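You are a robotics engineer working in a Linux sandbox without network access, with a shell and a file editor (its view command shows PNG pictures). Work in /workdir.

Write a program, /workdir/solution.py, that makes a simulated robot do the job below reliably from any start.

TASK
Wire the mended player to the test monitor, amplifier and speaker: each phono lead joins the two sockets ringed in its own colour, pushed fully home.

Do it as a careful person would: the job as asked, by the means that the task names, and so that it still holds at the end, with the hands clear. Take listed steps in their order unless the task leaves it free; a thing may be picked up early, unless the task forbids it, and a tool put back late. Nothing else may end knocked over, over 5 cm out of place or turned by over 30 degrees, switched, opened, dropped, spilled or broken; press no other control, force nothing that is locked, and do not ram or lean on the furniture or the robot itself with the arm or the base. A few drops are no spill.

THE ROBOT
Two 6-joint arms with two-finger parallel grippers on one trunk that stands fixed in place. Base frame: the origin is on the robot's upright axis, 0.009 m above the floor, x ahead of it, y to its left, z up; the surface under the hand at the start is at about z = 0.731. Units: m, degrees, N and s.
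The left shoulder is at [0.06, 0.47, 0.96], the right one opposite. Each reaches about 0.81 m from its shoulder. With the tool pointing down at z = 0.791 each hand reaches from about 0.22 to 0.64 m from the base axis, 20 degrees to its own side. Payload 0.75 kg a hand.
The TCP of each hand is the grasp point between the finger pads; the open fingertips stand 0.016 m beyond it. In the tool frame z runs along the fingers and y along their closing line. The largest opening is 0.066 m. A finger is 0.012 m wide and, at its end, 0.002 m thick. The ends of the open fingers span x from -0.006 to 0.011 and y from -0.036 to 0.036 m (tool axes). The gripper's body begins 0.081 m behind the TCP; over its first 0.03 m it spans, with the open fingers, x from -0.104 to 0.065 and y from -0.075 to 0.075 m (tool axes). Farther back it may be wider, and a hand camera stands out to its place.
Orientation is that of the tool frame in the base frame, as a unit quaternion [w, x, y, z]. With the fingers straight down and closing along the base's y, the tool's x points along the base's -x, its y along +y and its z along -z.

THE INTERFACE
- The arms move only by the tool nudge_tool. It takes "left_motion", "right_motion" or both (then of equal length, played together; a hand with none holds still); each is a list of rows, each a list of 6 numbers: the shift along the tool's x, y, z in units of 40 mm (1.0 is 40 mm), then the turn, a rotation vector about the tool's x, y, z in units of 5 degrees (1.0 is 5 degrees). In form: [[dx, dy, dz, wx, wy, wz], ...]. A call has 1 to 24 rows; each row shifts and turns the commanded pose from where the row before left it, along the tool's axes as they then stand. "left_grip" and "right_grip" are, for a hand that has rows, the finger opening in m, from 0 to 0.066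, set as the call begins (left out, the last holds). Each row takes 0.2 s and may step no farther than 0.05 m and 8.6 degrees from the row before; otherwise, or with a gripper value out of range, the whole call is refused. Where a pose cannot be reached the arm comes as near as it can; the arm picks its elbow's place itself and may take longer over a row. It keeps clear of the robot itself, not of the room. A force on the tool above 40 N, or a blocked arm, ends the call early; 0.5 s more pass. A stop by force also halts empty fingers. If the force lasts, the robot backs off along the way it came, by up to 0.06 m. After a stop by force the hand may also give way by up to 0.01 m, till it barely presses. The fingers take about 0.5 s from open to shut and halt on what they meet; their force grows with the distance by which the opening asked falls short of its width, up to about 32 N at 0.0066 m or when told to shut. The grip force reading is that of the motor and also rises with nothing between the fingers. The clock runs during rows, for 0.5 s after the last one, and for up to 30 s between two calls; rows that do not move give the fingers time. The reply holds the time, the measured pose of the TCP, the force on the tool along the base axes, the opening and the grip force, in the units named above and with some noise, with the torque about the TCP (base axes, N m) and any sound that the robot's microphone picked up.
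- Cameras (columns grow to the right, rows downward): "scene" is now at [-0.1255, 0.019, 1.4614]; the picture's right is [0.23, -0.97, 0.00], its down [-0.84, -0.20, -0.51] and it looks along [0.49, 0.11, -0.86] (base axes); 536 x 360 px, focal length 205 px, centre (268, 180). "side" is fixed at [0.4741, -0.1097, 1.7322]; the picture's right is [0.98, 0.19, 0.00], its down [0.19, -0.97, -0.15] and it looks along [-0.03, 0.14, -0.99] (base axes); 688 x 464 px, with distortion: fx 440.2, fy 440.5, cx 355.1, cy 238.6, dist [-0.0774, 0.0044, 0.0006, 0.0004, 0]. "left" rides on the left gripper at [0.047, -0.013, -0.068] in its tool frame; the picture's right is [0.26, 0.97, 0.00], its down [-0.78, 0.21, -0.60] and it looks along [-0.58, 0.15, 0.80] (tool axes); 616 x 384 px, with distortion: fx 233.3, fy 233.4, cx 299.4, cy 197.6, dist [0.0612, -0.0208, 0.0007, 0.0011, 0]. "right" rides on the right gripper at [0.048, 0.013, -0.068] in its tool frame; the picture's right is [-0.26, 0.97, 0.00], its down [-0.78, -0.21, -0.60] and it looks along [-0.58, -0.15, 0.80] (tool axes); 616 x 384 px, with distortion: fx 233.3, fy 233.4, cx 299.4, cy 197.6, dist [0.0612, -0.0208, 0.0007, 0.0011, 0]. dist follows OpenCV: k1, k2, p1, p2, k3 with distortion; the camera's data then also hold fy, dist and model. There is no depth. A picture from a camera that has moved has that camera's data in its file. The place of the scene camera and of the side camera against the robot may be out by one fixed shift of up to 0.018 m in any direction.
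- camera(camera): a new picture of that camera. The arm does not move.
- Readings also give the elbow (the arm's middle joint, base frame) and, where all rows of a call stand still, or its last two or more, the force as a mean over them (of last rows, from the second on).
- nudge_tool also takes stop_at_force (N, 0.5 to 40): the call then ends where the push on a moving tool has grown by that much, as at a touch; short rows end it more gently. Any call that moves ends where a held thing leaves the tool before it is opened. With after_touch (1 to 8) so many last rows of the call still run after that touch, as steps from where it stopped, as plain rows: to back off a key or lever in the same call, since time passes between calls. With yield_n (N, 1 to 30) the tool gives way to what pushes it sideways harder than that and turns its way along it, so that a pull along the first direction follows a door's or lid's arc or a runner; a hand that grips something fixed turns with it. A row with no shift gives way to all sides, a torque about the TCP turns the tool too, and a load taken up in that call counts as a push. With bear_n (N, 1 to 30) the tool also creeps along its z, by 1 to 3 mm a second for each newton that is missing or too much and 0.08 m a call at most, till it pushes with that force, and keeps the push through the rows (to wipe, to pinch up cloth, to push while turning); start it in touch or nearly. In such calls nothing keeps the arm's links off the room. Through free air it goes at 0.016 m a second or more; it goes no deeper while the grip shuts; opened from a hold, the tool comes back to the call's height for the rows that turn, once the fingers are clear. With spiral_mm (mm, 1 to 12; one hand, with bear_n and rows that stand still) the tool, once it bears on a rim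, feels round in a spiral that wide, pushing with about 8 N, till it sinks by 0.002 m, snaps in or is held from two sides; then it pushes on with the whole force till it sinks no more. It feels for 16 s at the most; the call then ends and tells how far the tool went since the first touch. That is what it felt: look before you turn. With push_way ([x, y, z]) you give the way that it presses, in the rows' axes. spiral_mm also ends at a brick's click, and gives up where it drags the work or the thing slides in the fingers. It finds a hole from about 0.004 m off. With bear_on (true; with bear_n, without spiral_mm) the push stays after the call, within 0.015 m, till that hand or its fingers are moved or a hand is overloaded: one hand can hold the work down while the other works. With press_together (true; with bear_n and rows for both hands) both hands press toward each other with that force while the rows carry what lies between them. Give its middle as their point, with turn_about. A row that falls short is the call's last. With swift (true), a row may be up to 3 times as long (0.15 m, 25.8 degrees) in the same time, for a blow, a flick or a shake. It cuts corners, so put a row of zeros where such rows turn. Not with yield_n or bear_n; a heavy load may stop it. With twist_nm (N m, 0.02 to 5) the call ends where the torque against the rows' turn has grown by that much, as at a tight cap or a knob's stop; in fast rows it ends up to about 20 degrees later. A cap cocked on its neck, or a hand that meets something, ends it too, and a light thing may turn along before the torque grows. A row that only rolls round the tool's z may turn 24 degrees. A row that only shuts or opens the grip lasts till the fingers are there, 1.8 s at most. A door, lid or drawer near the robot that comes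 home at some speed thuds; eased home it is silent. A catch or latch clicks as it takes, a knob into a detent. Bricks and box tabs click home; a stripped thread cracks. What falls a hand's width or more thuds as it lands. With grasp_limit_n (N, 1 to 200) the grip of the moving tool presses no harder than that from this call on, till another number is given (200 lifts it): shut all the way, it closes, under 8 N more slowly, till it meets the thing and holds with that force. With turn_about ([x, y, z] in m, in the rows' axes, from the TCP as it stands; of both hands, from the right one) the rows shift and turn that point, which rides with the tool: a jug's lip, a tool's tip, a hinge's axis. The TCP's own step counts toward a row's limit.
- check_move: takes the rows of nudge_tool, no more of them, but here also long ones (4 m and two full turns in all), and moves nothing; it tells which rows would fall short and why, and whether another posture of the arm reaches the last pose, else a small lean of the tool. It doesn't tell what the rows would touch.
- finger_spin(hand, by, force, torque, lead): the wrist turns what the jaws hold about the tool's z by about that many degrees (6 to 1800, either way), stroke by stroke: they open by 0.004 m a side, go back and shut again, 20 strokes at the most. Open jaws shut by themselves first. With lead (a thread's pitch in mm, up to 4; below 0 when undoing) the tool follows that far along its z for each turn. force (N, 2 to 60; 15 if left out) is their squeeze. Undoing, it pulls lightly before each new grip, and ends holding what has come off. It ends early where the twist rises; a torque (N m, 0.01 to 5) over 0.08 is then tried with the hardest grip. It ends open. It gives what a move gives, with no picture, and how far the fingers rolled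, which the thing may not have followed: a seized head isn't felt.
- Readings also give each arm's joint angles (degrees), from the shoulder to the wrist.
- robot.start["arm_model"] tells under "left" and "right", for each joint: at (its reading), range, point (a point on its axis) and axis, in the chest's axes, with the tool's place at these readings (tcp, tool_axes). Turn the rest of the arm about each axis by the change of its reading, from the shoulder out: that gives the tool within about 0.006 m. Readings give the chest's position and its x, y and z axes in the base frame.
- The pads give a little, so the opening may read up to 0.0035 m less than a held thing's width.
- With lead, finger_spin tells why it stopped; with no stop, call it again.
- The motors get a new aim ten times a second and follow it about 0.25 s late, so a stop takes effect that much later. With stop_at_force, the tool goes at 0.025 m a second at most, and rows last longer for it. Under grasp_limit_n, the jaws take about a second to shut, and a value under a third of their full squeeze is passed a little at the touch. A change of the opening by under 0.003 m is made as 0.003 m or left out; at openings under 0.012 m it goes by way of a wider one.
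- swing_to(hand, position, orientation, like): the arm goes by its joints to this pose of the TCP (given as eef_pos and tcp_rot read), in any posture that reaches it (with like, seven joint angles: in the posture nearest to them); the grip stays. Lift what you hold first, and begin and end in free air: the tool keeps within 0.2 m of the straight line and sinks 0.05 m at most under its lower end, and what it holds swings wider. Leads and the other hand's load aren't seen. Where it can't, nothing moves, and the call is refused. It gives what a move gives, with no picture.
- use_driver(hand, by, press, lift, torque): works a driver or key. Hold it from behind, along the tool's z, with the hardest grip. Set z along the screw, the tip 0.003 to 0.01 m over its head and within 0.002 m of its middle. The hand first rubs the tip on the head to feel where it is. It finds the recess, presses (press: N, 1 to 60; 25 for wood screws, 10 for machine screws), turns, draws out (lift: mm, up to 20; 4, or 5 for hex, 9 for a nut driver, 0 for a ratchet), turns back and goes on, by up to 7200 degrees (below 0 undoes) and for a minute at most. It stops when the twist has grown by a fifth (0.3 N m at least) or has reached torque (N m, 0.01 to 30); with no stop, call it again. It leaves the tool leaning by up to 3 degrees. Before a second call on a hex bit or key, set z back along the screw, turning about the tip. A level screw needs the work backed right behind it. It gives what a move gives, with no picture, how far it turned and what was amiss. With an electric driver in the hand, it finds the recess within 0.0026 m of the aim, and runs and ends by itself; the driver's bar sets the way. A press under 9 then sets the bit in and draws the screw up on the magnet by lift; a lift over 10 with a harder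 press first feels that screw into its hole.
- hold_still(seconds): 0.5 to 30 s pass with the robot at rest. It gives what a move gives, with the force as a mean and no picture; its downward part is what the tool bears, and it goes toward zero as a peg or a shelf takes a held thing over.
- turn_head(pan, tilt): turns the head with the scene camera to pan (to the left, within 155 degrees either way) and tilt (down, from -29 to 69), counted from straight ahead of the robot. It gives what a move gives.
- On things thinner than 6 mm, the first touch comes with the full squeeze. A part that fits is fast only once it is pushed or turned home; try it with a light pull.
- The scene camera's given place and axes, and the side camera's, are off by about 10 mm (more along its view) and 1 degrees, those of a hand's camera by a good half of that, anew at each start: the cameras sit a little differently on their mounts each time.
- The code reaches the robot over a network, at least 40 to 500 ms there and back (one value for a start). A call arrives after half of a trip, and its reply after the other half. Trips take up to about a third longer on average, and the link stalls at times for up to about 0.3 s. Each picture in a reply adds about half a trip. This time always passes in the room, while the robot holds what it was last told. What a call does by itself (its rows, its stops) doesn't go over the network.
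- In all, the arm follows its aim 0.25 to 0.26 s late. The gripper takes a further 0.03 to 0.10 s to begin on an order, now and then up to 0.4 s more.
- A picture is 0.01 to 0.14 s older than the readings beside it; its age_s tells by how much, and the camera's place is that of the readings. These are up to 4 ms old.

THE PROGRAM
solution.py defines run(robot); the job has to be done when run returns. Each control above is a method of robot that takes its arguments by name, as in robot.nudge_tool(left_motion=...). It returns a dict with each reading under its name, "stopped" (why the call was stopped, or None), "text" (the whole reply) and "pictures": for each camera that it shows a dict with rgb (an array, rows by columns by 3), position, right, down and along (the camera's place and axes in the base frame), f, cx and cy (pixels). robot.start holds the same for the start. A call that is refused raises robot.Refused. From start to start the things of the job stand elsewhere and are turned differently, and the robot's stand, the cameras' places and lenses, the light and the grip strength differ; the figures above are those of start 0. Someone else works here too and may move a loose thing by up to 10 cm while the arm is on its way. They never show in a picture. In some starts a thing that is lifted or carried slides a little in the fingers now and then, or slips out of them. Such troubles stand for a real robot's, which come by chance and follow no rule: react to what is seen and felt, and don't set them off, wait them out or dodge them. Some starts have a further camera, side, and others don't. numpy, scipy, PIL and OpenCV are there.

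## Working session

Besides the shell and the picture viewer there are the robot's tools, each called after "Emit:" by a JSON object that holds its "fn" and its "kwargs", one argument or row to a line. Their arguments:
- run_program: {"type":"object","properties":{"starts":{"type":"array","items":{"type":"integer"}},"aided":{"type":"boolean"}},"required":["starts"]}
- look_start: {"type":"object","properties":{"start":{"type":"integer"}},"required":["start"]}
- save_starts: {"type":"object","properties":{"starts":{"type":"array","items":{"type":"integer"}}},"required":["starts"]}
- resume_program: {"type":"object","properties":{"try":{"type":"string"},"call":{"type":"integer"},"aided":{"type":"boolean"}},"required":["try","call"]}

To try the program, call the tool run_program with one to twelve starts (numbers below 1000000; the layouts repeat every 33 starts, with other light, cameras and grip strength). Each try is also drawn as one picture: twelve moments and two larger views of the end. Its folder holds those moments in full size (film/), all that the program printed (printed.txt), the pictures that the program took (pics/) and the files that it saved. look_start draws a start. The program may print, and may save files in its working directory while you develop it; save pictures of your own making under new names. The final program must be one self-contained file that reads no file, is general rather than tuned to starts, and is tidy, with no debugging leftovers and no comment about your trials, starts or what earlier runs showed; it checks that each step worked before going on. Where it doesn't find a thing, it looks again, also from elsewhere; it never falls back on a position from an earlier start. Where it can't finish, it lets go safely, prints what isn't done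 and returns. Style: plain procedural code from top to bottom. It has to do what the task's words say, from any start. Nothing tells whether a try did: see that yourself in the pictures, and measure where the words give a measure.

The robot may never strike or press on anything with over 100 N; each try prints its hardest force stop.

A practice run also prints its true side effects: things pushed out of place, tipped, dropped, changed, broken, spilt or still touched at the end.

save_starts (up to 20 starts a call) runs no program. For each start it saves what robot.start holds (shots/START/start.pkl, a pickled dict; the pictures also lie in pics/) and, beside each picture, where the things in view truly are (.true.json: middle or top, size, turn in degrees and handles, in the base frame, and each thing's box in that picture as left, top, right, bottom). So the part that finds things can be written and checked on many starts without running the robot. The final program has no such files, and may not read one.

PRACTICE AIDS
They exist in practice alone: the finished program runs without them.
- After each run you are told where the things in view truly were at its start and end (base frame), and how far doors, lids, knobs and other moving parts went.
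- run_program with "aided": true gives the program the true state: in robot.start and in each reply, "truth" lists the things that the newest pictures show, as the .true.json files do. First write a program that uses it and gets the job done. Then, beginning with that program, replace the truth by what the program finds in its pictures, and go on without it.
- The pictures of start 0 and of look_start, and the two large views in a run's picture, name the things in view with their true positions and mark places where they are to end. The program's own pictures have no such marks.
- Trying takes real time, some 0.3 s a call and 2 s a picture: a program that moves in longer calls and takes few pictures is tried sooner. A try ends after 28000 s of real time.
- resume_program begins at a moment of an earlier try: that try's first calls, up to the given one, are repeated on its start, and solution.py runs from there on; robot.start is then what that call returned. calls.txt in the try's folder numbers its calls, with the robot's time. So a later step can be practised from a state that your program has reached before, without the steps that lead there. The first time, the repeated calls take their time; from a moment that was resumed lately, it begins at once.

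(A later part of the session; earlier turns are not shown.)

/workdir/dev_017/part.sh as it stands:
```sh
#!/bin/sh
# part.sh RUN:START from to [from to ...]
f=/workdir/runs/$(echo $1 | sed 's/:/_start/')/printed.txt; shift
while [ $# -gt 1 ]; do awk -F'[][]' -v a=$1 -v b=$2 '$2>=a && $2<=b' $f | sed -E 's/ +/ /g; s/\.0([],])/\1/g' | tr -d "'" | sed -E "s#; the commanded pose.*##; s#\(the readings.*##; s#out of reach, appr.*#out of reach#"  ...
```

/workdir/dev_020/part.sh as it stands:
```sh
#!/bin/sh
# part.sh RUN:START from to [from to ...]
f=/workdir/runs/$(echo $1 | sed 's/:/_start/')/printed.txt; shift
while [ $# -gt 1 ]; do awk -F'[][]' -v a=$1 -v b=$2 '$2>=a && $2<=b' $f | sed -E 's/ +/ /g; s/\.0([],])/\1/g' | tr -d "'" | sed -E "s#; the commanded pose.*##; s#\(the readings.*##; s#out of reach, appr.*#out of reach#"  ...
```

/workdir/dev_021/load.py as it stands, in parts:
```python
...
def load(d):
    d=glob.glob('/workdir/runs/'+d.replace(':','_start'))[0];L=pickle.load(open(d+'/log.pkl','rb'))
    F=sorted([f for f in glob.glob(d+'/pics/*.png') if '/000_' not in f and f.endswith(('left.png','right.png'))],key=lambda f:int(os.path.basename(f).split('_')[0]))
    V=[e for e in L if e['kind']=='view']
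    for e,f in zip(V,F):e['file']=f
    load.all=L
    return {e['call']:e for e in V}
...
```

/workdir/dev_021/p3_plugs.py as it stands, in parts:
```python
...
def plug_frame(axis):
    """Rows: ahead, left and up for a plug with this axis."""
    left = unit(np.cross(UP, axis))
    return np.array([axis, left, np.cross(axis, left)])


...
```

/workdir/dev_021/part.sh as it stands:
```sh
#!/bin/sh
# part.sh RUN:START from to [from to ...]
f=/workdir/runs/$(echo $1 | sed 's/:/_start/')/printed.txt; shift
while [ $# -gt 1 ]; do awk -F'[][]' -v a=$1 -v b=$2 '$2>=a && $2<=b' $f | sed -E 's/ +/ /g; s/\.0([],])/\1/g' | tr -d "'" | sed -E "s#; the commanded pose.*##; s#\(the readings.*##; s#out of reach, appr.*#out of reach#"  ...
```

```bash
cd /workdir && sh dev/part.sh 024:110 985 1062 1125 1145 1225 1245 1310 1330 1420 1430 1510 1520 1598 1630| grep -vE " at |shut" | cut -c1-140; cat > tmp/d6.py <<'E'
exec(open('dev/load.py').read())
for a in sys.argv[1:]:
    r,w=a.split('=');lo,hi=map(int,w.split('-'));load(r)
    print(r,' '.join('%.0f/%.0f(%.0f,%.0f)'%(e['depth']*1000-11,e['est'],e['aside']@plug_frame(e['way'])[1]*1000,e['aside'][2]*1000) for e in load.all if e['kind']=='push' and lo<=e['call']<=hi))
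E
python3 tmp/d6.py 024:110=1640-1666 024:1034=735-773 024:143=790-824 020:77=1170-1228 024:110=675-712 024:110=840-862;  python3 tmp/t42.py 024:110 985 1140 yellow player | cut -c1-170 | head -8
```

```text
[988] scan 1 of 1 y(307,74,30 c1.0)
[988] ===== left 27/0/0 c0.4 q[ -70 44 88 -148 -57 60] (yellow, [307, 74], 30) -> left 27/None/0 c0.9 q[ -51 44 80 -147 -47 98] 1
[993] look 0 [ 1.9 1. -0.3] 5.994 [-1.5 1.9 -5.4] 0.125 0.125 0.199 0.028
[993] FAILED pick
[1022] search yellow [310.5 64. 748.5] [0.9 0.1 0.4] 8.016 0.953 [0.08, 0.01, 0.04]
[1022] search yellow [ 177.6 -187.2 736.8] [-0.6 -0.1 -0.8] 3.0 0.333 [0.01, 0.01, 0.01]
[1022] search yellow [ 159.3 -170.5 749.3] [ 0.4 -0.8 0.5] 3.0 0.214 [0.01, 0.26, 0.01]
[1022] search yellow [ 195. -202.8 759.6] [-0.5 -0.5 -0.7] 3.0 0.333 [0.25, 0.01, 0.01]
[1047] search yellow [310.8 64.1 748.7] [0.9 0.1 0.5] 14.016 0.943 [0.07, 0.08, 0.01]
[1047] scan 1 of 1 y(311,64,7 c0.7 A)
[1047] ===== left 0/180/0 c0.0 q[-59 41 88 0 51 114] (yellow, [311, 64], 7) -> left 0/180/0 c0.0 q[-51 44 85 0 52 129] (yellow, [370, 92], 0
[1052] look 0 [ 0.2 -0. 0.6] 16.079 [ 0.1 0.1 -0.2] 0.906 0.906 0.333 0.028
[1056] look 0 [0.1 0.1 0.4] 16.514 [-0.1 0. 0.2] 0.969 0.906 0.328 0.017
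[1061] look 0 [-0. -0.1 -0.3] 16.251 [ 0.1 -0.1 -0.1] 1.0 0.956 0.358 0.017
[1132] search yellow [356.2 92.1 749.6] [ 0.9 -0.1 0.5] 14.484 0.893 [0.01, 0.08, 0.09]
[1132] scan 1 of 1 y(356,92,-4 c0.5 A)
[1132] ===== left 0/180/0 c0.0 q[-52 41 88 0 51 131] (yellow, [356, 92], -4) -> left 0/180/0 c0.0 q[-58 46 80 0 54 122] (yellow, [333, 49], 
[1137] look 0 [ 0.2 -0.2 -0.1] 16.377 [-0.6 -0.1 1. ] 0.969 0.969 0.381 0.028
[1141] look 0 [ 0. 0.1 -0.5] 15.902 [-0.4 0.2 0.7] 1.0 0.984 0.68 0.017
[1231] search yellow [332.8 52.1 749.1] [0.8 0.4 0.5] 14.375 0.938 [0.08, 0.07, 0.08]
[1231] scan 1 of 1 y(333,52,29 c0.1 A)
[1231] ===== left 30/0/0 c0.0 q[ -69 48 79 -146 -62 63] (yellow, [333, 52], 29) -> left 30/0/0 c0.0 q[ -62 44 91 -142 -54 62] (yellow, [369,
[1236] look 0 [0.5 0.2 0.4] 16.329 [ 0.3 -0.4 -0.2] 0.906 0.906 0.54 0.028
[1241] look 0 [-0.6 -0.2 0.5] 16.846 [ 0.8 0.8 -2.1] 0.906 0.859 0.321 0.017
[1245] look 0 [0. 0. 0.] 16.885 [-0.3 -0.1 0.6] 0.906 0.865 0.217 0.017
[1318] search yellow [351.9 106.5 749.2] [ 0.9 -0.2 0.5] 14.914 0.869 [0.01, 0.07, 0.07]
[1318] scan 1 of 1 y(352,107,-10 c0.5 A)
[1318] ===== left 15/180/0 c0.0 q[-48 46 78 -10 68 147] (yellow, [352, 107], -10) -> left 15/180/0 c0.0 q[-51 49 75 -13 66 135] (yellow, [33
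[1323] look 0 [-0.2 -0.2 -0.1] 15.902 [ 0.4 0.5 -0.6] 0.906 0.875 0.358 0.028
[1327] look 0 [0.8 0. 1. ] 16.92 [-0.2 -0.3 0.4] 1.0 0.953 0.275 0.017
[1427] search yellow [329.6 70.1 749.9] [0.8 0.4 0.5] 13.875 0.969 [0.08, 0.08, 0.02]
[1427] scan 1 of 1 y(330,70,30 c1.0 A)
[1427] ===== left 0/180/0 c0.0 q[-57 42 86 0 52 93] (yellow, [330, 70], 30) -> left 0/180/0 c0.0 q[-51 38 97 0 45 99] (yellow, [347, 130], 3
[1517] search yellow [332.8 126. 749.8] [ 0.9 -0.1 0.5] 13.391 0.917 [0.06, 0.08, 0.08]
[1517] scan 1 of 1 y(333,126,-4 A)
[1517] ===== left 0/180/0 c0.0 q[-52 35 99 0 45 132] (yellow, [333, 126], -4) -> left 0/180/0 c0.0 q[-43 36 100 0 44 137] (yellow, [384, 173
[1602] search yellow [367.9 171.9 749.9] [ 0.7 -0.5 0.5] 13.0 0.948 [0.05, 0.08, 0.07]
[1602] scan 1 of 1 y(368,172,-39 c1.0 A)
[1602] ===== left 27/-15/0 c0.6 q[-37 36 139 18 -52 -2] (yellow, [368, 172], -39) -> left 27/None/0 c0.9 q[ -51 44 80 -147 -47 98] 1
[1604] !! None ["left hand out of reach
[1608] look 0 [ 0.2 0.1 -0.3] 16.449 [ 0.4 -1. -1.7] 0.938 0.938 0.395 0.028
[1612] look 0 [ 0.4 -0.3 -0.2] 16.229 [-0.2 0.2 0.4] 0.812 0.875 0.376 0.024
[1617] look 0 [-0.5 0.5 0.3] 16.544 [ 0.1 0.1 -0. ] 0.875 0.875 0.264 0.024
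[1620] held [ 0.6 -0.2 0. ] [ 0.3 -1.4 0.5] 0.727 0.781 7
024:110 -18/0(-0,0) -17/0(0,0) -14/0(1,-0) -13/0(0,-1) -11/0(-1,-0) -9/0(0,-0) -8/0(-0,-0) -8/1(-1,-0) -7/2(-1,-0) -7/2(-0,-1) -7/3(0,-1) -6/3(0,-0) -6/4(0,-0) -6/4(0,-0) -6/5(0,-0) -5/5(1,-0) -5/6(1,-0) -4/6(1,-1) -4/7(0,0) -4/8(0,0) -3/8(1,-0) -3/8(1,0) 12/5(10,2)
024:1034 -18/0(-1,-0) -16/0(-1,0) -15/0(-0,1) -13/0(1,1) -11/0(-0,1) -10/1(-1,1) -10/1(-1,-0) -10/2(-1,-0) -10/2(-1,-0) -10/3(-1,-0) -10/4(-1,-0) -10/4(-1,-0) -10/5(-0,-0) -10/5(1,-1) -10/6(2,-1) -10/7(2,-1) -10/7(2,-1) -9/8(2,-0) -9/8(2,-0) -8/9(2,1) -8/9(2,1) -8/10(2,1) -7/10(2,1) -6/11(2,1) -5/11(2,0) -4/11(1,-0) -2/11(2,1) -1/11(2,1) 5/10(5,3) 10/9(4,-1) 18/7(9,-1)
024:143 -17/0(-1,2) -15/0(0,2) -13/0(-0,1) -12/0(-0,1) -10/0(-0,1) -9/1(-1,-0) -8/1(-1,-0) -8/2(-1,-0) -8/2(-1,-0) -8/3(-1,-0) -8/4(-0,-0) -7/4(-0,0) -6/4(0,0) -6/5(0,0) -5/5(0,-0) -5/6(0,0) -5/7(1,0) -4/7(1,0) -4/8(1,0) -4/8(1,-0) -4/9(1,-0) -4/10(0,-0) -4/10(1,-0) -3/11(1,-0) -3/11(1,-0) -2/12(1,0) 16/6(14,1)
020:77 -18/0(-0,0) -16/0(-0,1) -14/0(-1,1) -12/0(-0,-0) -10/0(-1,0) -8/0(0,0) -6/0(-1,-1) -5/0(1,0) -4/1(1,1) -3/1(1,0) -4/2(1,-0) -4/3(2,-0) -3/3(2,-0) -3/4(2,-0) -3/4(2,-0) -4/5(-3,-3) -4/6(-3,-3) -3/6(-4,-2) -3/7(-4,-2) -3/8(-4,-2) -2/8(-4,-1) -2/8(-4,1) 1/8(-4,3) 3/8(-3,4) 4/9(-2,3) 5/9(-2,2) 6/9(-1,1) 7/9(-1,1) 8/10(-0,-0) 9/10(-1,-0) 10/11(-1,1) 11/11(-1,0) 13/11(-0,-0) 14/11(-0,-0) 14/12(-0,0) 14/12(-0,-1) 15/13(-0,-2) 15/13(-1,-2) 15/14(-0,-1) 15/15(-1,-1) 15/15(-0,-1) 16/16(-1,-1) 16/16(-1,-2) 16/17(-1,-1) 17/17(-1,-1) 17/18(-2,-1) 36/13(-19,2)
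024:110 -18/0(-1,-1) -17/0(-1,-0) -15/0(-1,0) -12/0(1,0) -10/0(-1,3) -10/0(-1,1) -10/1(-2,2) -10/1(-2,2) -10/2(-3,2) -10/2(-3,1) -10/3(-2,-1) -10/3(-1,-2) -10/4(0,-3) -10/4(1,-4) -10/5(4,-3) -10/5(6,-0) -9/6(6,-1) -9/6(6,-1) -10/7(7,-1) -10/7(7,-0) -10/7(7,-0) -9/8(7,1) -9/8(7,0) -9/9(7,1) -9/9(7,0) -9/10(7,0) -9/10(6,0) -9/11(6,0) -9/11(6,0) -9/12(6,0) -9/12(7,0) -9/13(6,0) -9/13(6,0) -9/13(6,0)
024:110 -18/0(-0,0) -16/0(-0,-0) -15/1(-0,0) -15/2(-0,-0) -14/3(-1,-1) -14/4(-1,-0) -14/5(-1,-0) -13/6(-0,0) -11/6(-1,1) -11/7(-0,-0) -10/8(-1,-1) -10/10(-0,-1) -10/11(-0,-0) -10/12(0,0) -9/13(0,0)
986 view [([315.0, 67.0, 750.0], 78.0, 118), ([475.0, 238.0, 769.0], 95.0, 90), ([585.0, 44.0, 768.0], -80.0, 0)]
988 view [([315.0, 67.0, 750.0], 78.0, 118), ([475.0, 238.0, 769.0], 95.0, 90), ([585.0, 44.0, 768.0], -80.0, 0)]
993 view [([315.0, 67.0, 750.0], 78.0, 118), ([475.0, 238.0, 769.0], 95.0, 90), ([585.0, 44.0, 768.0], -80.0, 0)]
997 view [([315.0, 67.0, 750.0], 78.0, 118), ([475.0, 238.0, 769.0], 95.0, 90), ([585.0, 44.0, 768.0], -80.0, 0)]
999 view [([315.0, 67.0, 750.0], 78.0, 118), ([475.0, 238.0, 769.0], 95.0, 90), ([585.0, 44.0, 768.0], -80.0, 0)]
1002 view [([315.0, 67.0, 750.0], 78.0, 118), ([475.0, 238.0, 769.0], 95.0, 90), ([585.0, 44.0, 768.0], -80.0, 0)]
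1004 view [([315.0, 67.0, 750.0], 78.0, 118), ([475.0, 238.0, 769.0], 95.0, 90), ([585.0, 44.0, 768.0], -80.0, 0)]
1007 view [([315.0, 67.0, 750.0], 78.0, 118), ([475.0, 238.0, 769.0], 95.0, 90), ([585.0, 44.0, 768.0], -80.0, 0)]
```

```bash
cd /workdir && ls dev && wc -l dev/p*.py && cat dev/p5_plan.py
```

```text
brief.sh
cases.py
debug.py
devs.py
e1.py
e2.py
e3.py
e4.py
e5.py
ed.py
final.py
layouts.py
lib0.py
lint.py
load.py
mk.sh
mock.py
p1_base.py
p2_vision.py
p3_plugs.py
p4_moves.py
p5_plan.py
p6_handling.py
p7_task.py
part.sh
pushes.py
show.py
sum.sh
vis0.py
w.sh
x_dir.py
x_draw.py
x_pull.py
x_watch.py
  208 dev/p1_base.py
  285 dev/p2_vision.py
  325 dev/p3_plugs.py
  197 dev/p4_moves.py
  209 dev/p5_plan.py
  388 dev/p6_handling.py
  244 dev/p7_task.py
   16 dev/pushes.py
 1872 total


# ---------------------------------------------------------------- planning

# Leans of the fingers (degrees) with which a plug can be pushed in, and what each costs.
PUSH_LEANS = {35: 0.0, 43: 0.15, 27: 0.25}
# What it costs to lay a plug down elsewhere first.
DETOUR = 2.9
# The heights through which a trapped lead is drawn out; at the last it hangs free.
DRAW_RISES = np.arange(0.16, 0.57, 0.02)
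# The picks and pushes that have failed, and the leads that were moved, snagged, drawn out or found propped up.
TRIED = {"picks": [], "pushes": [], "moves": [], "snags": [], "draws": [], "propped": []}


def heading_of(axis):
    return np.arctan2(axis[1], axis[0])


def tilt_of(plug):
    """By how many degrees a plug points upward."""
    return np.degrees(np.arctan2(plug["axis"][2], length(plug["axis"][:2])))


def grip_pose(plug, lean, turn, roll):
    """The tool's pose round a lying plug, with the lowest corner of the fingers just off the mat."""
    centre, heading = plug["centre"] - 0.0025 * plug["axis"], heading_of(plug["axis"]) + np.radians(turn)
    axes = tool_axes(heading, lean, roll)
    lowest = ((finger_points(AJAR)[:, :4] - FINGERTIP) @ axes[2]).min()
    down = tool_axes(heading, 0, roll)[:, 2]
    return centre + (BARREL_RADIUS - 0.001 + lowest) * down - axes @ FINGERTIP, axes


def push_options(socket):
    """The ways to stand at a socket with its plug pushed home."""
    place, yaw = socket_pose(socket)
    options = []
    for hand, lean, roll in itertools.product(HANDS, PUSH_LEANS, (0, -12, 12, -24, 24)):
        axes = tool_axes(yaw, lean, roll)
        for cost, joints in reaches(hand, place - 0.016 * direction(yaw) - axes @ FINGERTIP, axes, AJAR):
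            cost += PUSH_LEANS[lean] + abs(roll) / 40 + 0.4 * TRIED["pushes"].count((socket, hand, lean))
            options.append(dict(socket=socket, hand=hand, lean=lean, roll=roll, joints=joints, cost=cost))
    return options


def failed_grips(plug):
    """The grips that have failed on a plug where it now lies."""
    return [grip for centre, grip in TRIED["picks"] if length(centre - plug["centre"]) < 0.02]


def pick_options(plug, grips, tilt=0.0):
    """The ways to take a lying plug. Fingers that come askew turn it into line as they shut."""
    options = []
    for hand, lean, turn, roll in grips:
        skew = abs((turn + 90) % 180 - 90)
        opening = NARROW + 0.00045 * skew
        for cost, joints in reaches(hand, *grip_pose(plug, lean + tilt, turn, roll), opening):
            cost += (skew / 35) ** 2 + abs(roll) / 12 + failed_grips(plug).count((hand, turn))
            options.append(dict(plug=plug, hand=hand, lean=lean, tilt=tilt, turn=turn, roll=roll, joints=joints,
                                opening=opening, cost=cost))
    return options


def any_picks(plug, ends=(0, 180)):
    """All the ways to take a lying plug, facing its pin or its cord, the best first."""
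    turns = np.add.outer(ends, [0, -20, 20, -40, 40, -55, 55]).ravel()
    return sorted(pick_options(plug, itertools.product(HANDS, (43, 30, 15, 0, -20), turns, (0, -10, 10))),
                  key=lambda pick: pick["cost"])


def direct_jobs(plug, pushes, turns=(0, -15, 15, -30, 30)):
    """The ways to take a plug straight to a socket, as (cost, pick, push)."""
    pushes = [push for push in pushes if SOCKET_COLOUR[push["socket"]] == plug["colour"]]
    grips = dict.fromkeys((push["hand"], push["lean"], turn, 0) for push in pushes for turn in turns)
    return [(pick["cost"] + push["cost"] + swing(pick["joints"], push["joints"]), pick, push)
            for pick in pick_options(plug, grips, tilt_of(plug)) for push in pushes
            if (pick["hand"], pick["lean"]) == (push["hand"], push["lean"])]


def covering(plug, plugs, centre, axis):
    """How many other lying plugs this one and its cord would come to cover from a new place."""
    bends = [centre + 0.02 * axis, centre - 0.09 * axis, plug["centre"] - 0.12 * plug["axis"]]
    cord = np.linspace(bends[:2], bends[1:], 20).reshape(-1, 3)
    return sum(np.clip(2 - length((cord - other["centre"])[:, :2]).min() / 0.022, 0, 1)
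               for other in plugs if other is not plug)


def blocking(socket, plug):
    """From 0 to 1: how hard a lying plug will be to reach once this socket is filled."""
    place, yaw = socket_pose(socket)
    return np.interp(length((place - 0.035 * direction(yaw) - plug["centre"])[:2]), [0.04, 0.07], [1, 0])


def burying(colour, plugs):
    """A cost for the other leads' plugs that will lie under the lead of this colour once it is plugged in."""
    ends = [socket for socket in SOCKETS if SOCKET_COLOUR[socket] == colour]
    left, right = (socket_pose(socket)[0][1] for socket in ends)
    return sum(0.5 * (right - 0.03 < plug["centre"][1] < left + 0.03) + 2 * max(blocking(end, plug) for end in ends)
               for plug in plugs if plug["colour"] != colour)


def pushes_for(plug, plugs, pushes):
    """The pushes that suit a plug, each made dearer by the trouble that it leaves to the lead's other end."""
    pushes = [push for push in pushes if SOCKET_COLOUR[push["socket"]] == plug["colour"]]
    others = [job for twin in plugs if twin is not plug for job in direct_jobs(twin, pushes)]
    left = [min([DETOUR + 0.5] + [cost for cost, _, other in others if other["socket"] != push["socket"]])
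            for push in pushes]
    return [dict(push, cost=push["cost"] + trouble - min(left)) for push, trouble in zip(pushes, left)]


def free_spot(picks, plugs, pushes, berth=0.0):
    """Where to lay a plug so that it can be taken straight to a socket, as (cost, pick, spot)."""
    plug = picks[0]["plug"]
    clutter = BENCH["clutter"][length(BENCH["clutter"] - plug["centre"]) > 0.025]
    spots = []
    for out, along in itertools.product(np.arange(0.09, 0.24, 0.02), np.arange(-0.42, 0.24, 0.02)):
        centre = on_bench(out, along) + BARREL_RADIUS * UP
        room = np.min(length(clutter - centre), initial=0.035)
        if centre[0] > 0.25 and all(length(centre - seat) < 0.32 for seat in seats(plug["colour"])):
            for heading in np.radians(np.arange(-90, 91, 30)):
                cost = (5 * (1 - room / 0.035) + 3 * length(centre - plug["centre"]) + 50 * max(berth - out, 0)
                        + 0.25 * abs(wrap(heading - heading_of(plug["axis"])))
                        + 2 * covering(plug, plugs, centre, direction(heading)))
                spots.append((cost, dict(colour=plug["colour"], centre=centre, axis=direction(heading))))
    best = (np.inf, None, None)
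    for cost, spot in sorted(spots, key=lambda entry: entry[0]):
        if cost + 0.6 + min(pick["cost"] for pick in picks) > best[0]:
            break
        onward = cheapest(direct_jobs(spot, pushes, turns=[0]))
        if onward and onward[0] < DETOUR:
            for pick in picks:
                for lay in pick_options(spot, [(pick["hand"], pick["lean"], 180 * (pick["turn"] > 90), 0)]):
                    moving = pick["cost"] + lay["cost"] + 2 * swing(pick["joints"], lay["joints"])
                    best = cheapest([best, (cost + 1.5 * onward[0] + moving, pick, lay)])
    return best


def open_pushes():
    return [push for socket in SOCKETS if socket not in BENCH["filled"] for push in push_options(socket)]


def over_entry(hand, entry, rise):
    """The tool's pose this far up from where a cord runs under a device, and a little way out from it."""
    back = BENCH["row"][2] + np.pi
    tcp = entry + 0.03 * direction(back) + rise * direction(back, np.radians(77))
    return tcp, tool_axes(heading_of(tcp - SHOULDER[hand]), 10 + 80 * rise)


def cornered(plug):
    """Whether the fingers can't get round a plug. Next to a device one failed pick is enough to tell."""
    return len(failed_grips(plug)) > (gap_to_devices(plug["centre"]) > 0.05) or not any_picks(plug)


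def beside_speaker(entry):
    """Whether a cord runs under the speaker from the side. Lifted there, the tall, narrow box would topple."""
    x, y, yaw = BENCH["devices"][-1]
    return 0.003 < abs((entry - [x, y, 0]) @ about("z", yaw))[1] - DEVICE_WIDTH[-1] / 2 < 0.045


def choose_draw(plugs):
    """The pick for a lead that has to be drawn out, because it runs under a device or its other plug is cornered."""
    options = []
    for plug in plugs:
        moves, draws, snags = (TRIED[kind].count(plug["colour"]) for kind in ("moves", "draws", "snags"))
        twin = next((other for other in plugs if other is not plug and other["colour"] == plug["colour"]), None)
        caught = not moves or snags or not (twin or seats(plug["colour"]))
        if twin and twin["risky"] and plug["entry"] is None:
            plug.update(entry=twin["entry"], run=twin["run"] + 0.1)
        if twin and draws < 2 and cornered(twin):
            if plug["entry"] is None:
                plug["entry"] = twin["centre"]
        elif plug["entry"] is None or not caught or draws > 2:
            continue
        hands = [hand for hand in HANDS
                 if all(reaches(hand, *over_entry(hand, plug["entry"], rise), AJAR) for rise in DRAW_RISES[[0, -1]])]
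        shorter = max(twin["run"] - plug["run"], 0) if twin else 0
        options += [(pick["cost"] - pick["lean"] / 100 + 30 * shorter + 10 * plug["risky"], pick)
                    for pick in any_picks(plug, ends=[0]) if pick["hand"] in hands and len(failed_grips(plug)) < 2]
    return cheapest(options)[1] if options else None


def choose_job(plugs):
    """The next pick and where it leads: a push, or a better place to lie.

    A lead that is begun is finished first, and then comes the one that will bury the fewest plugs."""
    ranked, all_pushes = [], open_pushes()
    for plug in plugs:
        picks, pushes = any_picks(plug), pushes_for(plug, plugs, all_pushes)
        if not picks or not pushes:
            continue
        blocks = [sum(blocking(socket, other) for other in plugs if other is not plug) for socket in SOCKETS]
        covers = [2 * covering(plug, plugs, socket_pose(socket)[0], direction(0)) + 2 * blocks[socket]
                  for socket in SOCKETS]
        # A plug that is propped up is laid flat first, but only once, since its own cord may prop it up again.
        job = cheapest([(cost + covers[push["socket"]], pick, push) for cost, pick, push in direct_jobs(plug, pushes)
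                        if cost < DETOUR + picks[0]["cost"]
                        and (not plug["awkward"] or plug["colour"] in TRIED["propped"])])
        if job and blocks[job[2]["socket"]] > 0.9 and any(blocking(push["socket"], plug) > 0.9 for push in all_pushes):
            job = None
        rank = (burying(plug["colour"], plugs) - 2 * len(seats(plug["colour"])) + 3 * gap_to_devices(plug["centre"])
                + plug["crowded"] + len(failed_grips(plug)))
        ranked.append((rank + (covers[job[2]["socket"]] if job else 0.5), job, picks, pushes))
    for _, job, picks, pushes in sorted(ranked, key=lambda entry: entry[0]):
        if not job:
            varied = {(pick["hand"], pick["lean"], pick["turn"] > 90, pick["joints"][4] > 0): pick
                      for pick in picks[::-1] if pick["cost"] < picks[0]["cost"] + 1.5}
            job = free_spot(list(varied.values()), plugs, pushes)
        if job[1]:
            return job[1:]
    return None, None
```

```bash
cd /workdir && cat dev/p7_task.py
```

```text
# ------------------------------------------------------------------ the job

# Where a hand looks for the sockets, round by round: its x, its y to its own side, heading and lean.
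FIRST_LOOKS = (((0.3, 0.16, -60, 10), (0.3, 0.13, 0, 38), (0.3, 0.3, 0, 36)),
               ((0.34, 0.4, -10, 40), (0.34, 0.22, 20, 40), (0.34, 0.16, -25, 45)),
               ((0.28, 0.16, -40, 25), (0.28, 0.24, 0, 20), (0.32, 0.36, 25, 30)))
# Where it looks for plugs: how far from the robot to the devices (0 to 1), its y, heading and lean.
MAT_LOOKS = (((0.5, 0.1, -90, 0), (0.5, 0.24, -90, 0)),
             ((0.5, 0.05, 0, -10), (0.5, 0.2, 0, -10), (0.3, 0.42, 0, -10), (0.5, 0.38, -90, 0)),
             ((0, 0.04, -90, 0), (0, 0.18, -90, 0), (0, 0.32, -90, 0),
              (0.8, 0.42, 0, 10), (0.8, 0.26, 0, 10), (0.8, 0.1, 0, 10)))


def look_from(robot, hand, poses):
    """A picture from one of these poses, as a list that is empty if none can be reached."""
    return [take_picture(robot, hand)] if go_to(robot, hand, poses) else []


def look_at_mat(robot, hand, looks):
    """Pictures from these places over the mat, each from as low as the hand can be there."""
    views = []
    for share, y, heading, lean in looks:
        x, axes = 0.28 + share * (BENCH["row"][0] - 0.36), tool_axes(np.radians(heading * SIDE[hand]), lean)
        views += look_from(robot, hand, [([x, y * SIDE[hand], z], axes) for z in (0.89, 0.92, 0.95)])
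    return views


def look_toward(robot, hand, socket, turn, lean, back, up):
    """A picture of a socket from a little way off, as a list like that of look_from."""
    place, yaw = socket_pose(socket)
    heading = yaw + np.radians(turn * SIDE[hand])
    stands = [place - (back + more) * direction(heading) + (up + more) * UP for more in (0, 0.02, 0.04)]
    return look_from(robot, hand, [(stand, tool_axes(heading, lean)) for stand in stands])


def look_at_devices(robot, hand, swivel=0):
    """Pictures of the sockets on a hand's own side of the bench."""
    stands = ((swivel, 45, 0.1, 0.07), (swivel, 35, 0.08, 0.07), (swivel - 45, 30, 0.13, 0.09))
    return [view for socket, stand in zip(SOCKETS[::SIDE[hand]], stands)
            for view in look_toward(robot, hand, socket, *stand)]


def get_ready(robot):
    """Set up what is known of the arms and the bench before anything has been seen."""
    for hand in HANDS:
        arm, picture = ARM[hand], robot.start["pictures"][hand]
        arm.update(errors=np.zeros(12), pin=FINGERTIP, snaps=0, snagged=False)
        restart_command(hand, robot.start)
        mount = (picture["position"] - arm["tcp"]) @ arm["axes"], arm["axes"].T @ picture_axes(picture)
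        arm.update(given_mount=mount, mount=mount)
    # Till they have been seen, the arms keep clear of a row of devices that stands as near as it can.
    BENCH.update({"devices": np.c_[np.full(4, 0.42), DEVICE_PLACE, np.zeros(4)], "row": np.array([0.42, 0, 0]),
                  "height": 0.78, "table": 0.74, "filled": {}, "at work": None})


def survey(robot):
    """Find the sockets, and calibrate the cameras and the arms on them. False if the devices aren't found."""
    views = {hand: [] for hand in HANDS}

    def rings():
        return [ring for hand in HANDS for view in views[hand] for ring in find_rings(view)]

    for looks in FIRST_LOOKS:
        for hand in sorted(HANDS, key=lambda hand: abs(ARM[hand]["tcp"][1])):
            for x, y, heading, lean in looks:
                axes = tool_axes(np.radians(heading * SIDE[hand]), lean)
                views[hand] += look_from(robot, hand, [([x, y * SIDE[hand], 0.94], axes)])
            fit_mount(hand, views[hand])
        if guess_bench(rings()):
            break
    else:
        return False
    calibrate(rings(), 0.08)
    calibrate(rings(), 0.04)
    for swivel in (0, 20, -20):
        for hand in HANDS:
            take_turn(robot, hand)
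            views[hand] += look_at_devices(robot, hand, swivel) + look_at_mat(robot, hand, MAT_LOOKS[0])
            fit_mount(hand, views[hand])
        found = {SOCKET_DEVICE[socket] for _, socket in calibrate(rings(), 0.04)}
        for h in HANDS: DEBUG(h, len(views[h]), ARM[h]['errors'] * np.repeat([57.3, 57.3, 1000, 57.3], 3), (ARM[h]['mount'][0] - ARM[h]['given_mount'][0]) * 1000)
        if len(found) == len(DEVICE_NAMES):
            return True
    return False


def distinct(sightings, wanted):
    """The first of these sightings that are of different plugs, up to the wanted number of each colour."""
    plugs = []
    for plug in sightings:
        gaps = [length(plug["centre"] - other["centre"]) for other in plugs if other["colour"] == plug["colour"]]
        if len(gaps) < wanted[plug["colour"]] and min(gaps, default=1) > 0.014:
            plugs.append(plug)
    return plugs


def scan(robot, views):
    """Add to these views from one place after another till every loose plug has been seen."""
    wanted = collections.Counter(SOCKET_COLOUR[socket] for socket in SOCKETS if socket not in BENCH["filled"])
    first, second = sorted(HANDS, key=lambda hand: hand != BENCH["at work"])
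    sightings = [plug for view in views for plug in find_plugs(view, wanted)]
    for stage, hand in enumerate((first, second, second, first, first, second)):
        take_turn(robot, hand)
        fresh = look_at_mat(robot, hand, MAT_LOOKS[stage // 2])
        views += fresh
        follow_devices(views)
        sightings += [plug for view in fresh for plug in find_plugs(view, wanted)]
        sightings.sort(key=lambda plug: plug["doubt"])
        # Where a pick has failed, the plug may not lie flat as one picture makes it seem.
        plugs = distinct([plug for plug in sightings if not failed_grips(plug)], wanted)
        if stage in (3, 5):
            for colour in (wanted - collections.Counter(plug["colour"] for plug in plugs)).elements():
                plugs += search_space(views, colour, plugs, 0.12 if stage == 3 else 0)
        if len(plugs) == wanted.total() and (stage or BENCH["filled"]):
            break
    plugs, top, grid = distinct(plugs + sightings, wanted), top_view(views), mat_grid(0.003)
    cords = np.max([thin_image(top, colour, 9) for colour in COLOURS], 0) > 0.08
    BENCH["clutter"] = grid[cords & (gap_to_devices(grid) > 0.01)][::2]
    for plug in plugs:
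        plug["entry"], plug["run"] = cord_entry(top, plug)
        plug["risky"] = plug["entry"] is not None and beside_speaker(plug["entry"])
    DEBUG("scan", len(plugs), "of", wanted.total(), " ".join("%s(%.0f,%.0f,%.0f%s%s%s)" % (p["colour"][0], *p["centre"][:2] * 1000, heading_of(p["axis"]) * 57.3, " c%.1f" % p["crowded"] if p["crowded"] > 0.05 else "", " u%.2f" % p["run"] if p["run"] < 0.4 else "", " A" * p["awkward"]) for p in plugs))
    return plugs


def put_back(robot, plugs, pick):
    """Lay down a plug that may have tipped in the fingers, well away from devices that may have shifted."""
    hand = pick["hand"]
    if ARM[hand]["opening"] > SHUT:
        spot = free_spot([dict(pick, joints=true_joints(hand))], plugs, open_pushes(), berth=0.16)[2]
        lay_down(robot, pick, spot, 0.02)


def do_job(robot, plugs, pick, target):
    """Take a plug to its socket or to a better place to lie; with no target, draw its lead free."""
    hand, plug, snags = pick["hand"], pick["plug"], len(TRIED["snags"])
    DEBUG("=====", *describe(pick), "->", *(describe(target) if target else ["DRAW"]))
    held = pick_up(robot, pick)
    if not held:
        TRIED["picks"].append((plug["centre"], (hand, pick["turn"])))
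        DEBUG("FAILED pick")
        return
    TRIED["picks"] = [entry for entry in TRIED["picks"] if length(entry[0] - plug["centre"]) > 0.02]
    TRIED["moves"].append(plug["colour"])
    TRIED["propped"] += [plug["colour"]] * plug["awkward"]
    ARM[hand]["pin"] = held["centre"] + PIN_TIP * held["axis"]
    if not target:
        TRIED["draws"].append(plug["colour"])
        TRIED["snags"] = [colour for colour in TRIED["snags"] if colour != plug["colour"]]
        if draw_out(robot, hand, plug):
            put_back(robot, plugs, pick)
        else:
            DEBUG("FAILED draw")
            TRIED["snags"].append(plug["colour"])
            lay_down(robot, pick, pick, 0.02)
    elif "socket" not in target:
        lay_down(robot, pick, target, 0.002 + 0.025 * abs(plug["axis"][2]))
    elif not plug_in(robot, target, held):
        TRIED["pushes"].append((target["socket"], hand, target["lean"]))
        DEBUG("FAILED push")
        put_back(robot, plugs, pick)
    ARM[hand]["pin"] = FINGERTIP
    if not target or len(TRIED["snags"]) > snags:
        follow_devices(look_at_devices(robot, hand))
    elif BENCH["filled"].get(target.get("socket")) == "stuck":
        check_socket(robot, target["socket"])


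def check_socket(robot, socket):
    """Look at a socket aslant, note what is in it, and press in a plug that stands proud. Gives the views."""
    hand, views = "left" if socket_pose(socket)[0][1] > 0 else "right", []
    state, seen, proud = BENCH["filled"].get(socket), None, 0
    take_turn(robot, hand)
    for turn in (-50, 45, 0, -25, 20):
        for view in look_toward(robot, hand, socket, turn, 25, 0.075, 0.045):
            seen, proud = look_at_socket(view, socket, swivel=0.001)
            views.append(view)
        DEBUG(" check", socket, turn, seen)
        if seen:
            break
    if seen == "empty":
        BENCH["filled"].pop(socket, None)
    elif state == "stuck" or seen and (proud > 0.005 or not state):
        press_in(robot, socket, max(proud, 0.003))
    return views


def unfinished():
    return [socket for socket in SOCKETS if BENCH["filled"].get(socket) != "home"]


def stand_down(robot):
    """After an error, let go of any plug just over the mat."""
    reply = robot.hold_still(seconds=1)
    for hand in HANDS:
        restart_command(hand, reply)
        if SHUT < ARM[hand]["opening"] < OVERFULL:
            tcp, axes = tool_pose(hand)
            step_to(robot, hand, tcp - max(tcp[2] - BENCH["table"] - 0.06, 0) * UP, axes)
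            let_go(robot, hand)
        ARM[hand]["pin"] = FINGERTIP


def wire_up(robot):
    """Do one job after another, looking afresh before each, till a check finds every plug home."""
    checks, views = 0, []
    for _ in range(36):
        plugs = scan(robot, views) if len(BENCH["filled"]) < len(SOCKETS) else []
        draw, views = choose_draw(plugs), []
        pick, target = (draw, None) if draw else choose_job(plugs)
        if pick:
            do_job(robot, plugs, pick, target)
            continue
        for socket in SOCKETS if BENCH["at work"] == "left" else SOCKETS[::-1]:
            views += check_socket(robot, socket)
        checks += 1
        if checks == 3 or not unfinished():
            break


def run(robot):
    """Wire up the devices, leave the hands clear, and tell what isn't done."""
    get_ready(robot)
    surveyed = False
    for _ in range(3):
        try:
            surveyed = surveyed or survey(robot)
            if surveyed:
                wire_up(robot)
            else:
                print("The sockets of the four devices could not be found.")
            break
        except (robot.Refused, ValueError, cv2.error) as error:
            print("A step was broken off:", error)
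            DEBUG(_tb.format_exc())
            stand_down(robot)
    if BENCH["at work"]:
        park(robot, BENCH["at work"])
    for socket in unfinished():
        print(f"Not done: no plug is home in the {DEVICE_NAMES[SOCKET_DEVICE[socket]]}'s "
              f"{SOCKET_COLOUR[socket]} socket.")
    DEBUG("RESULT", BENCH["filled"])
```

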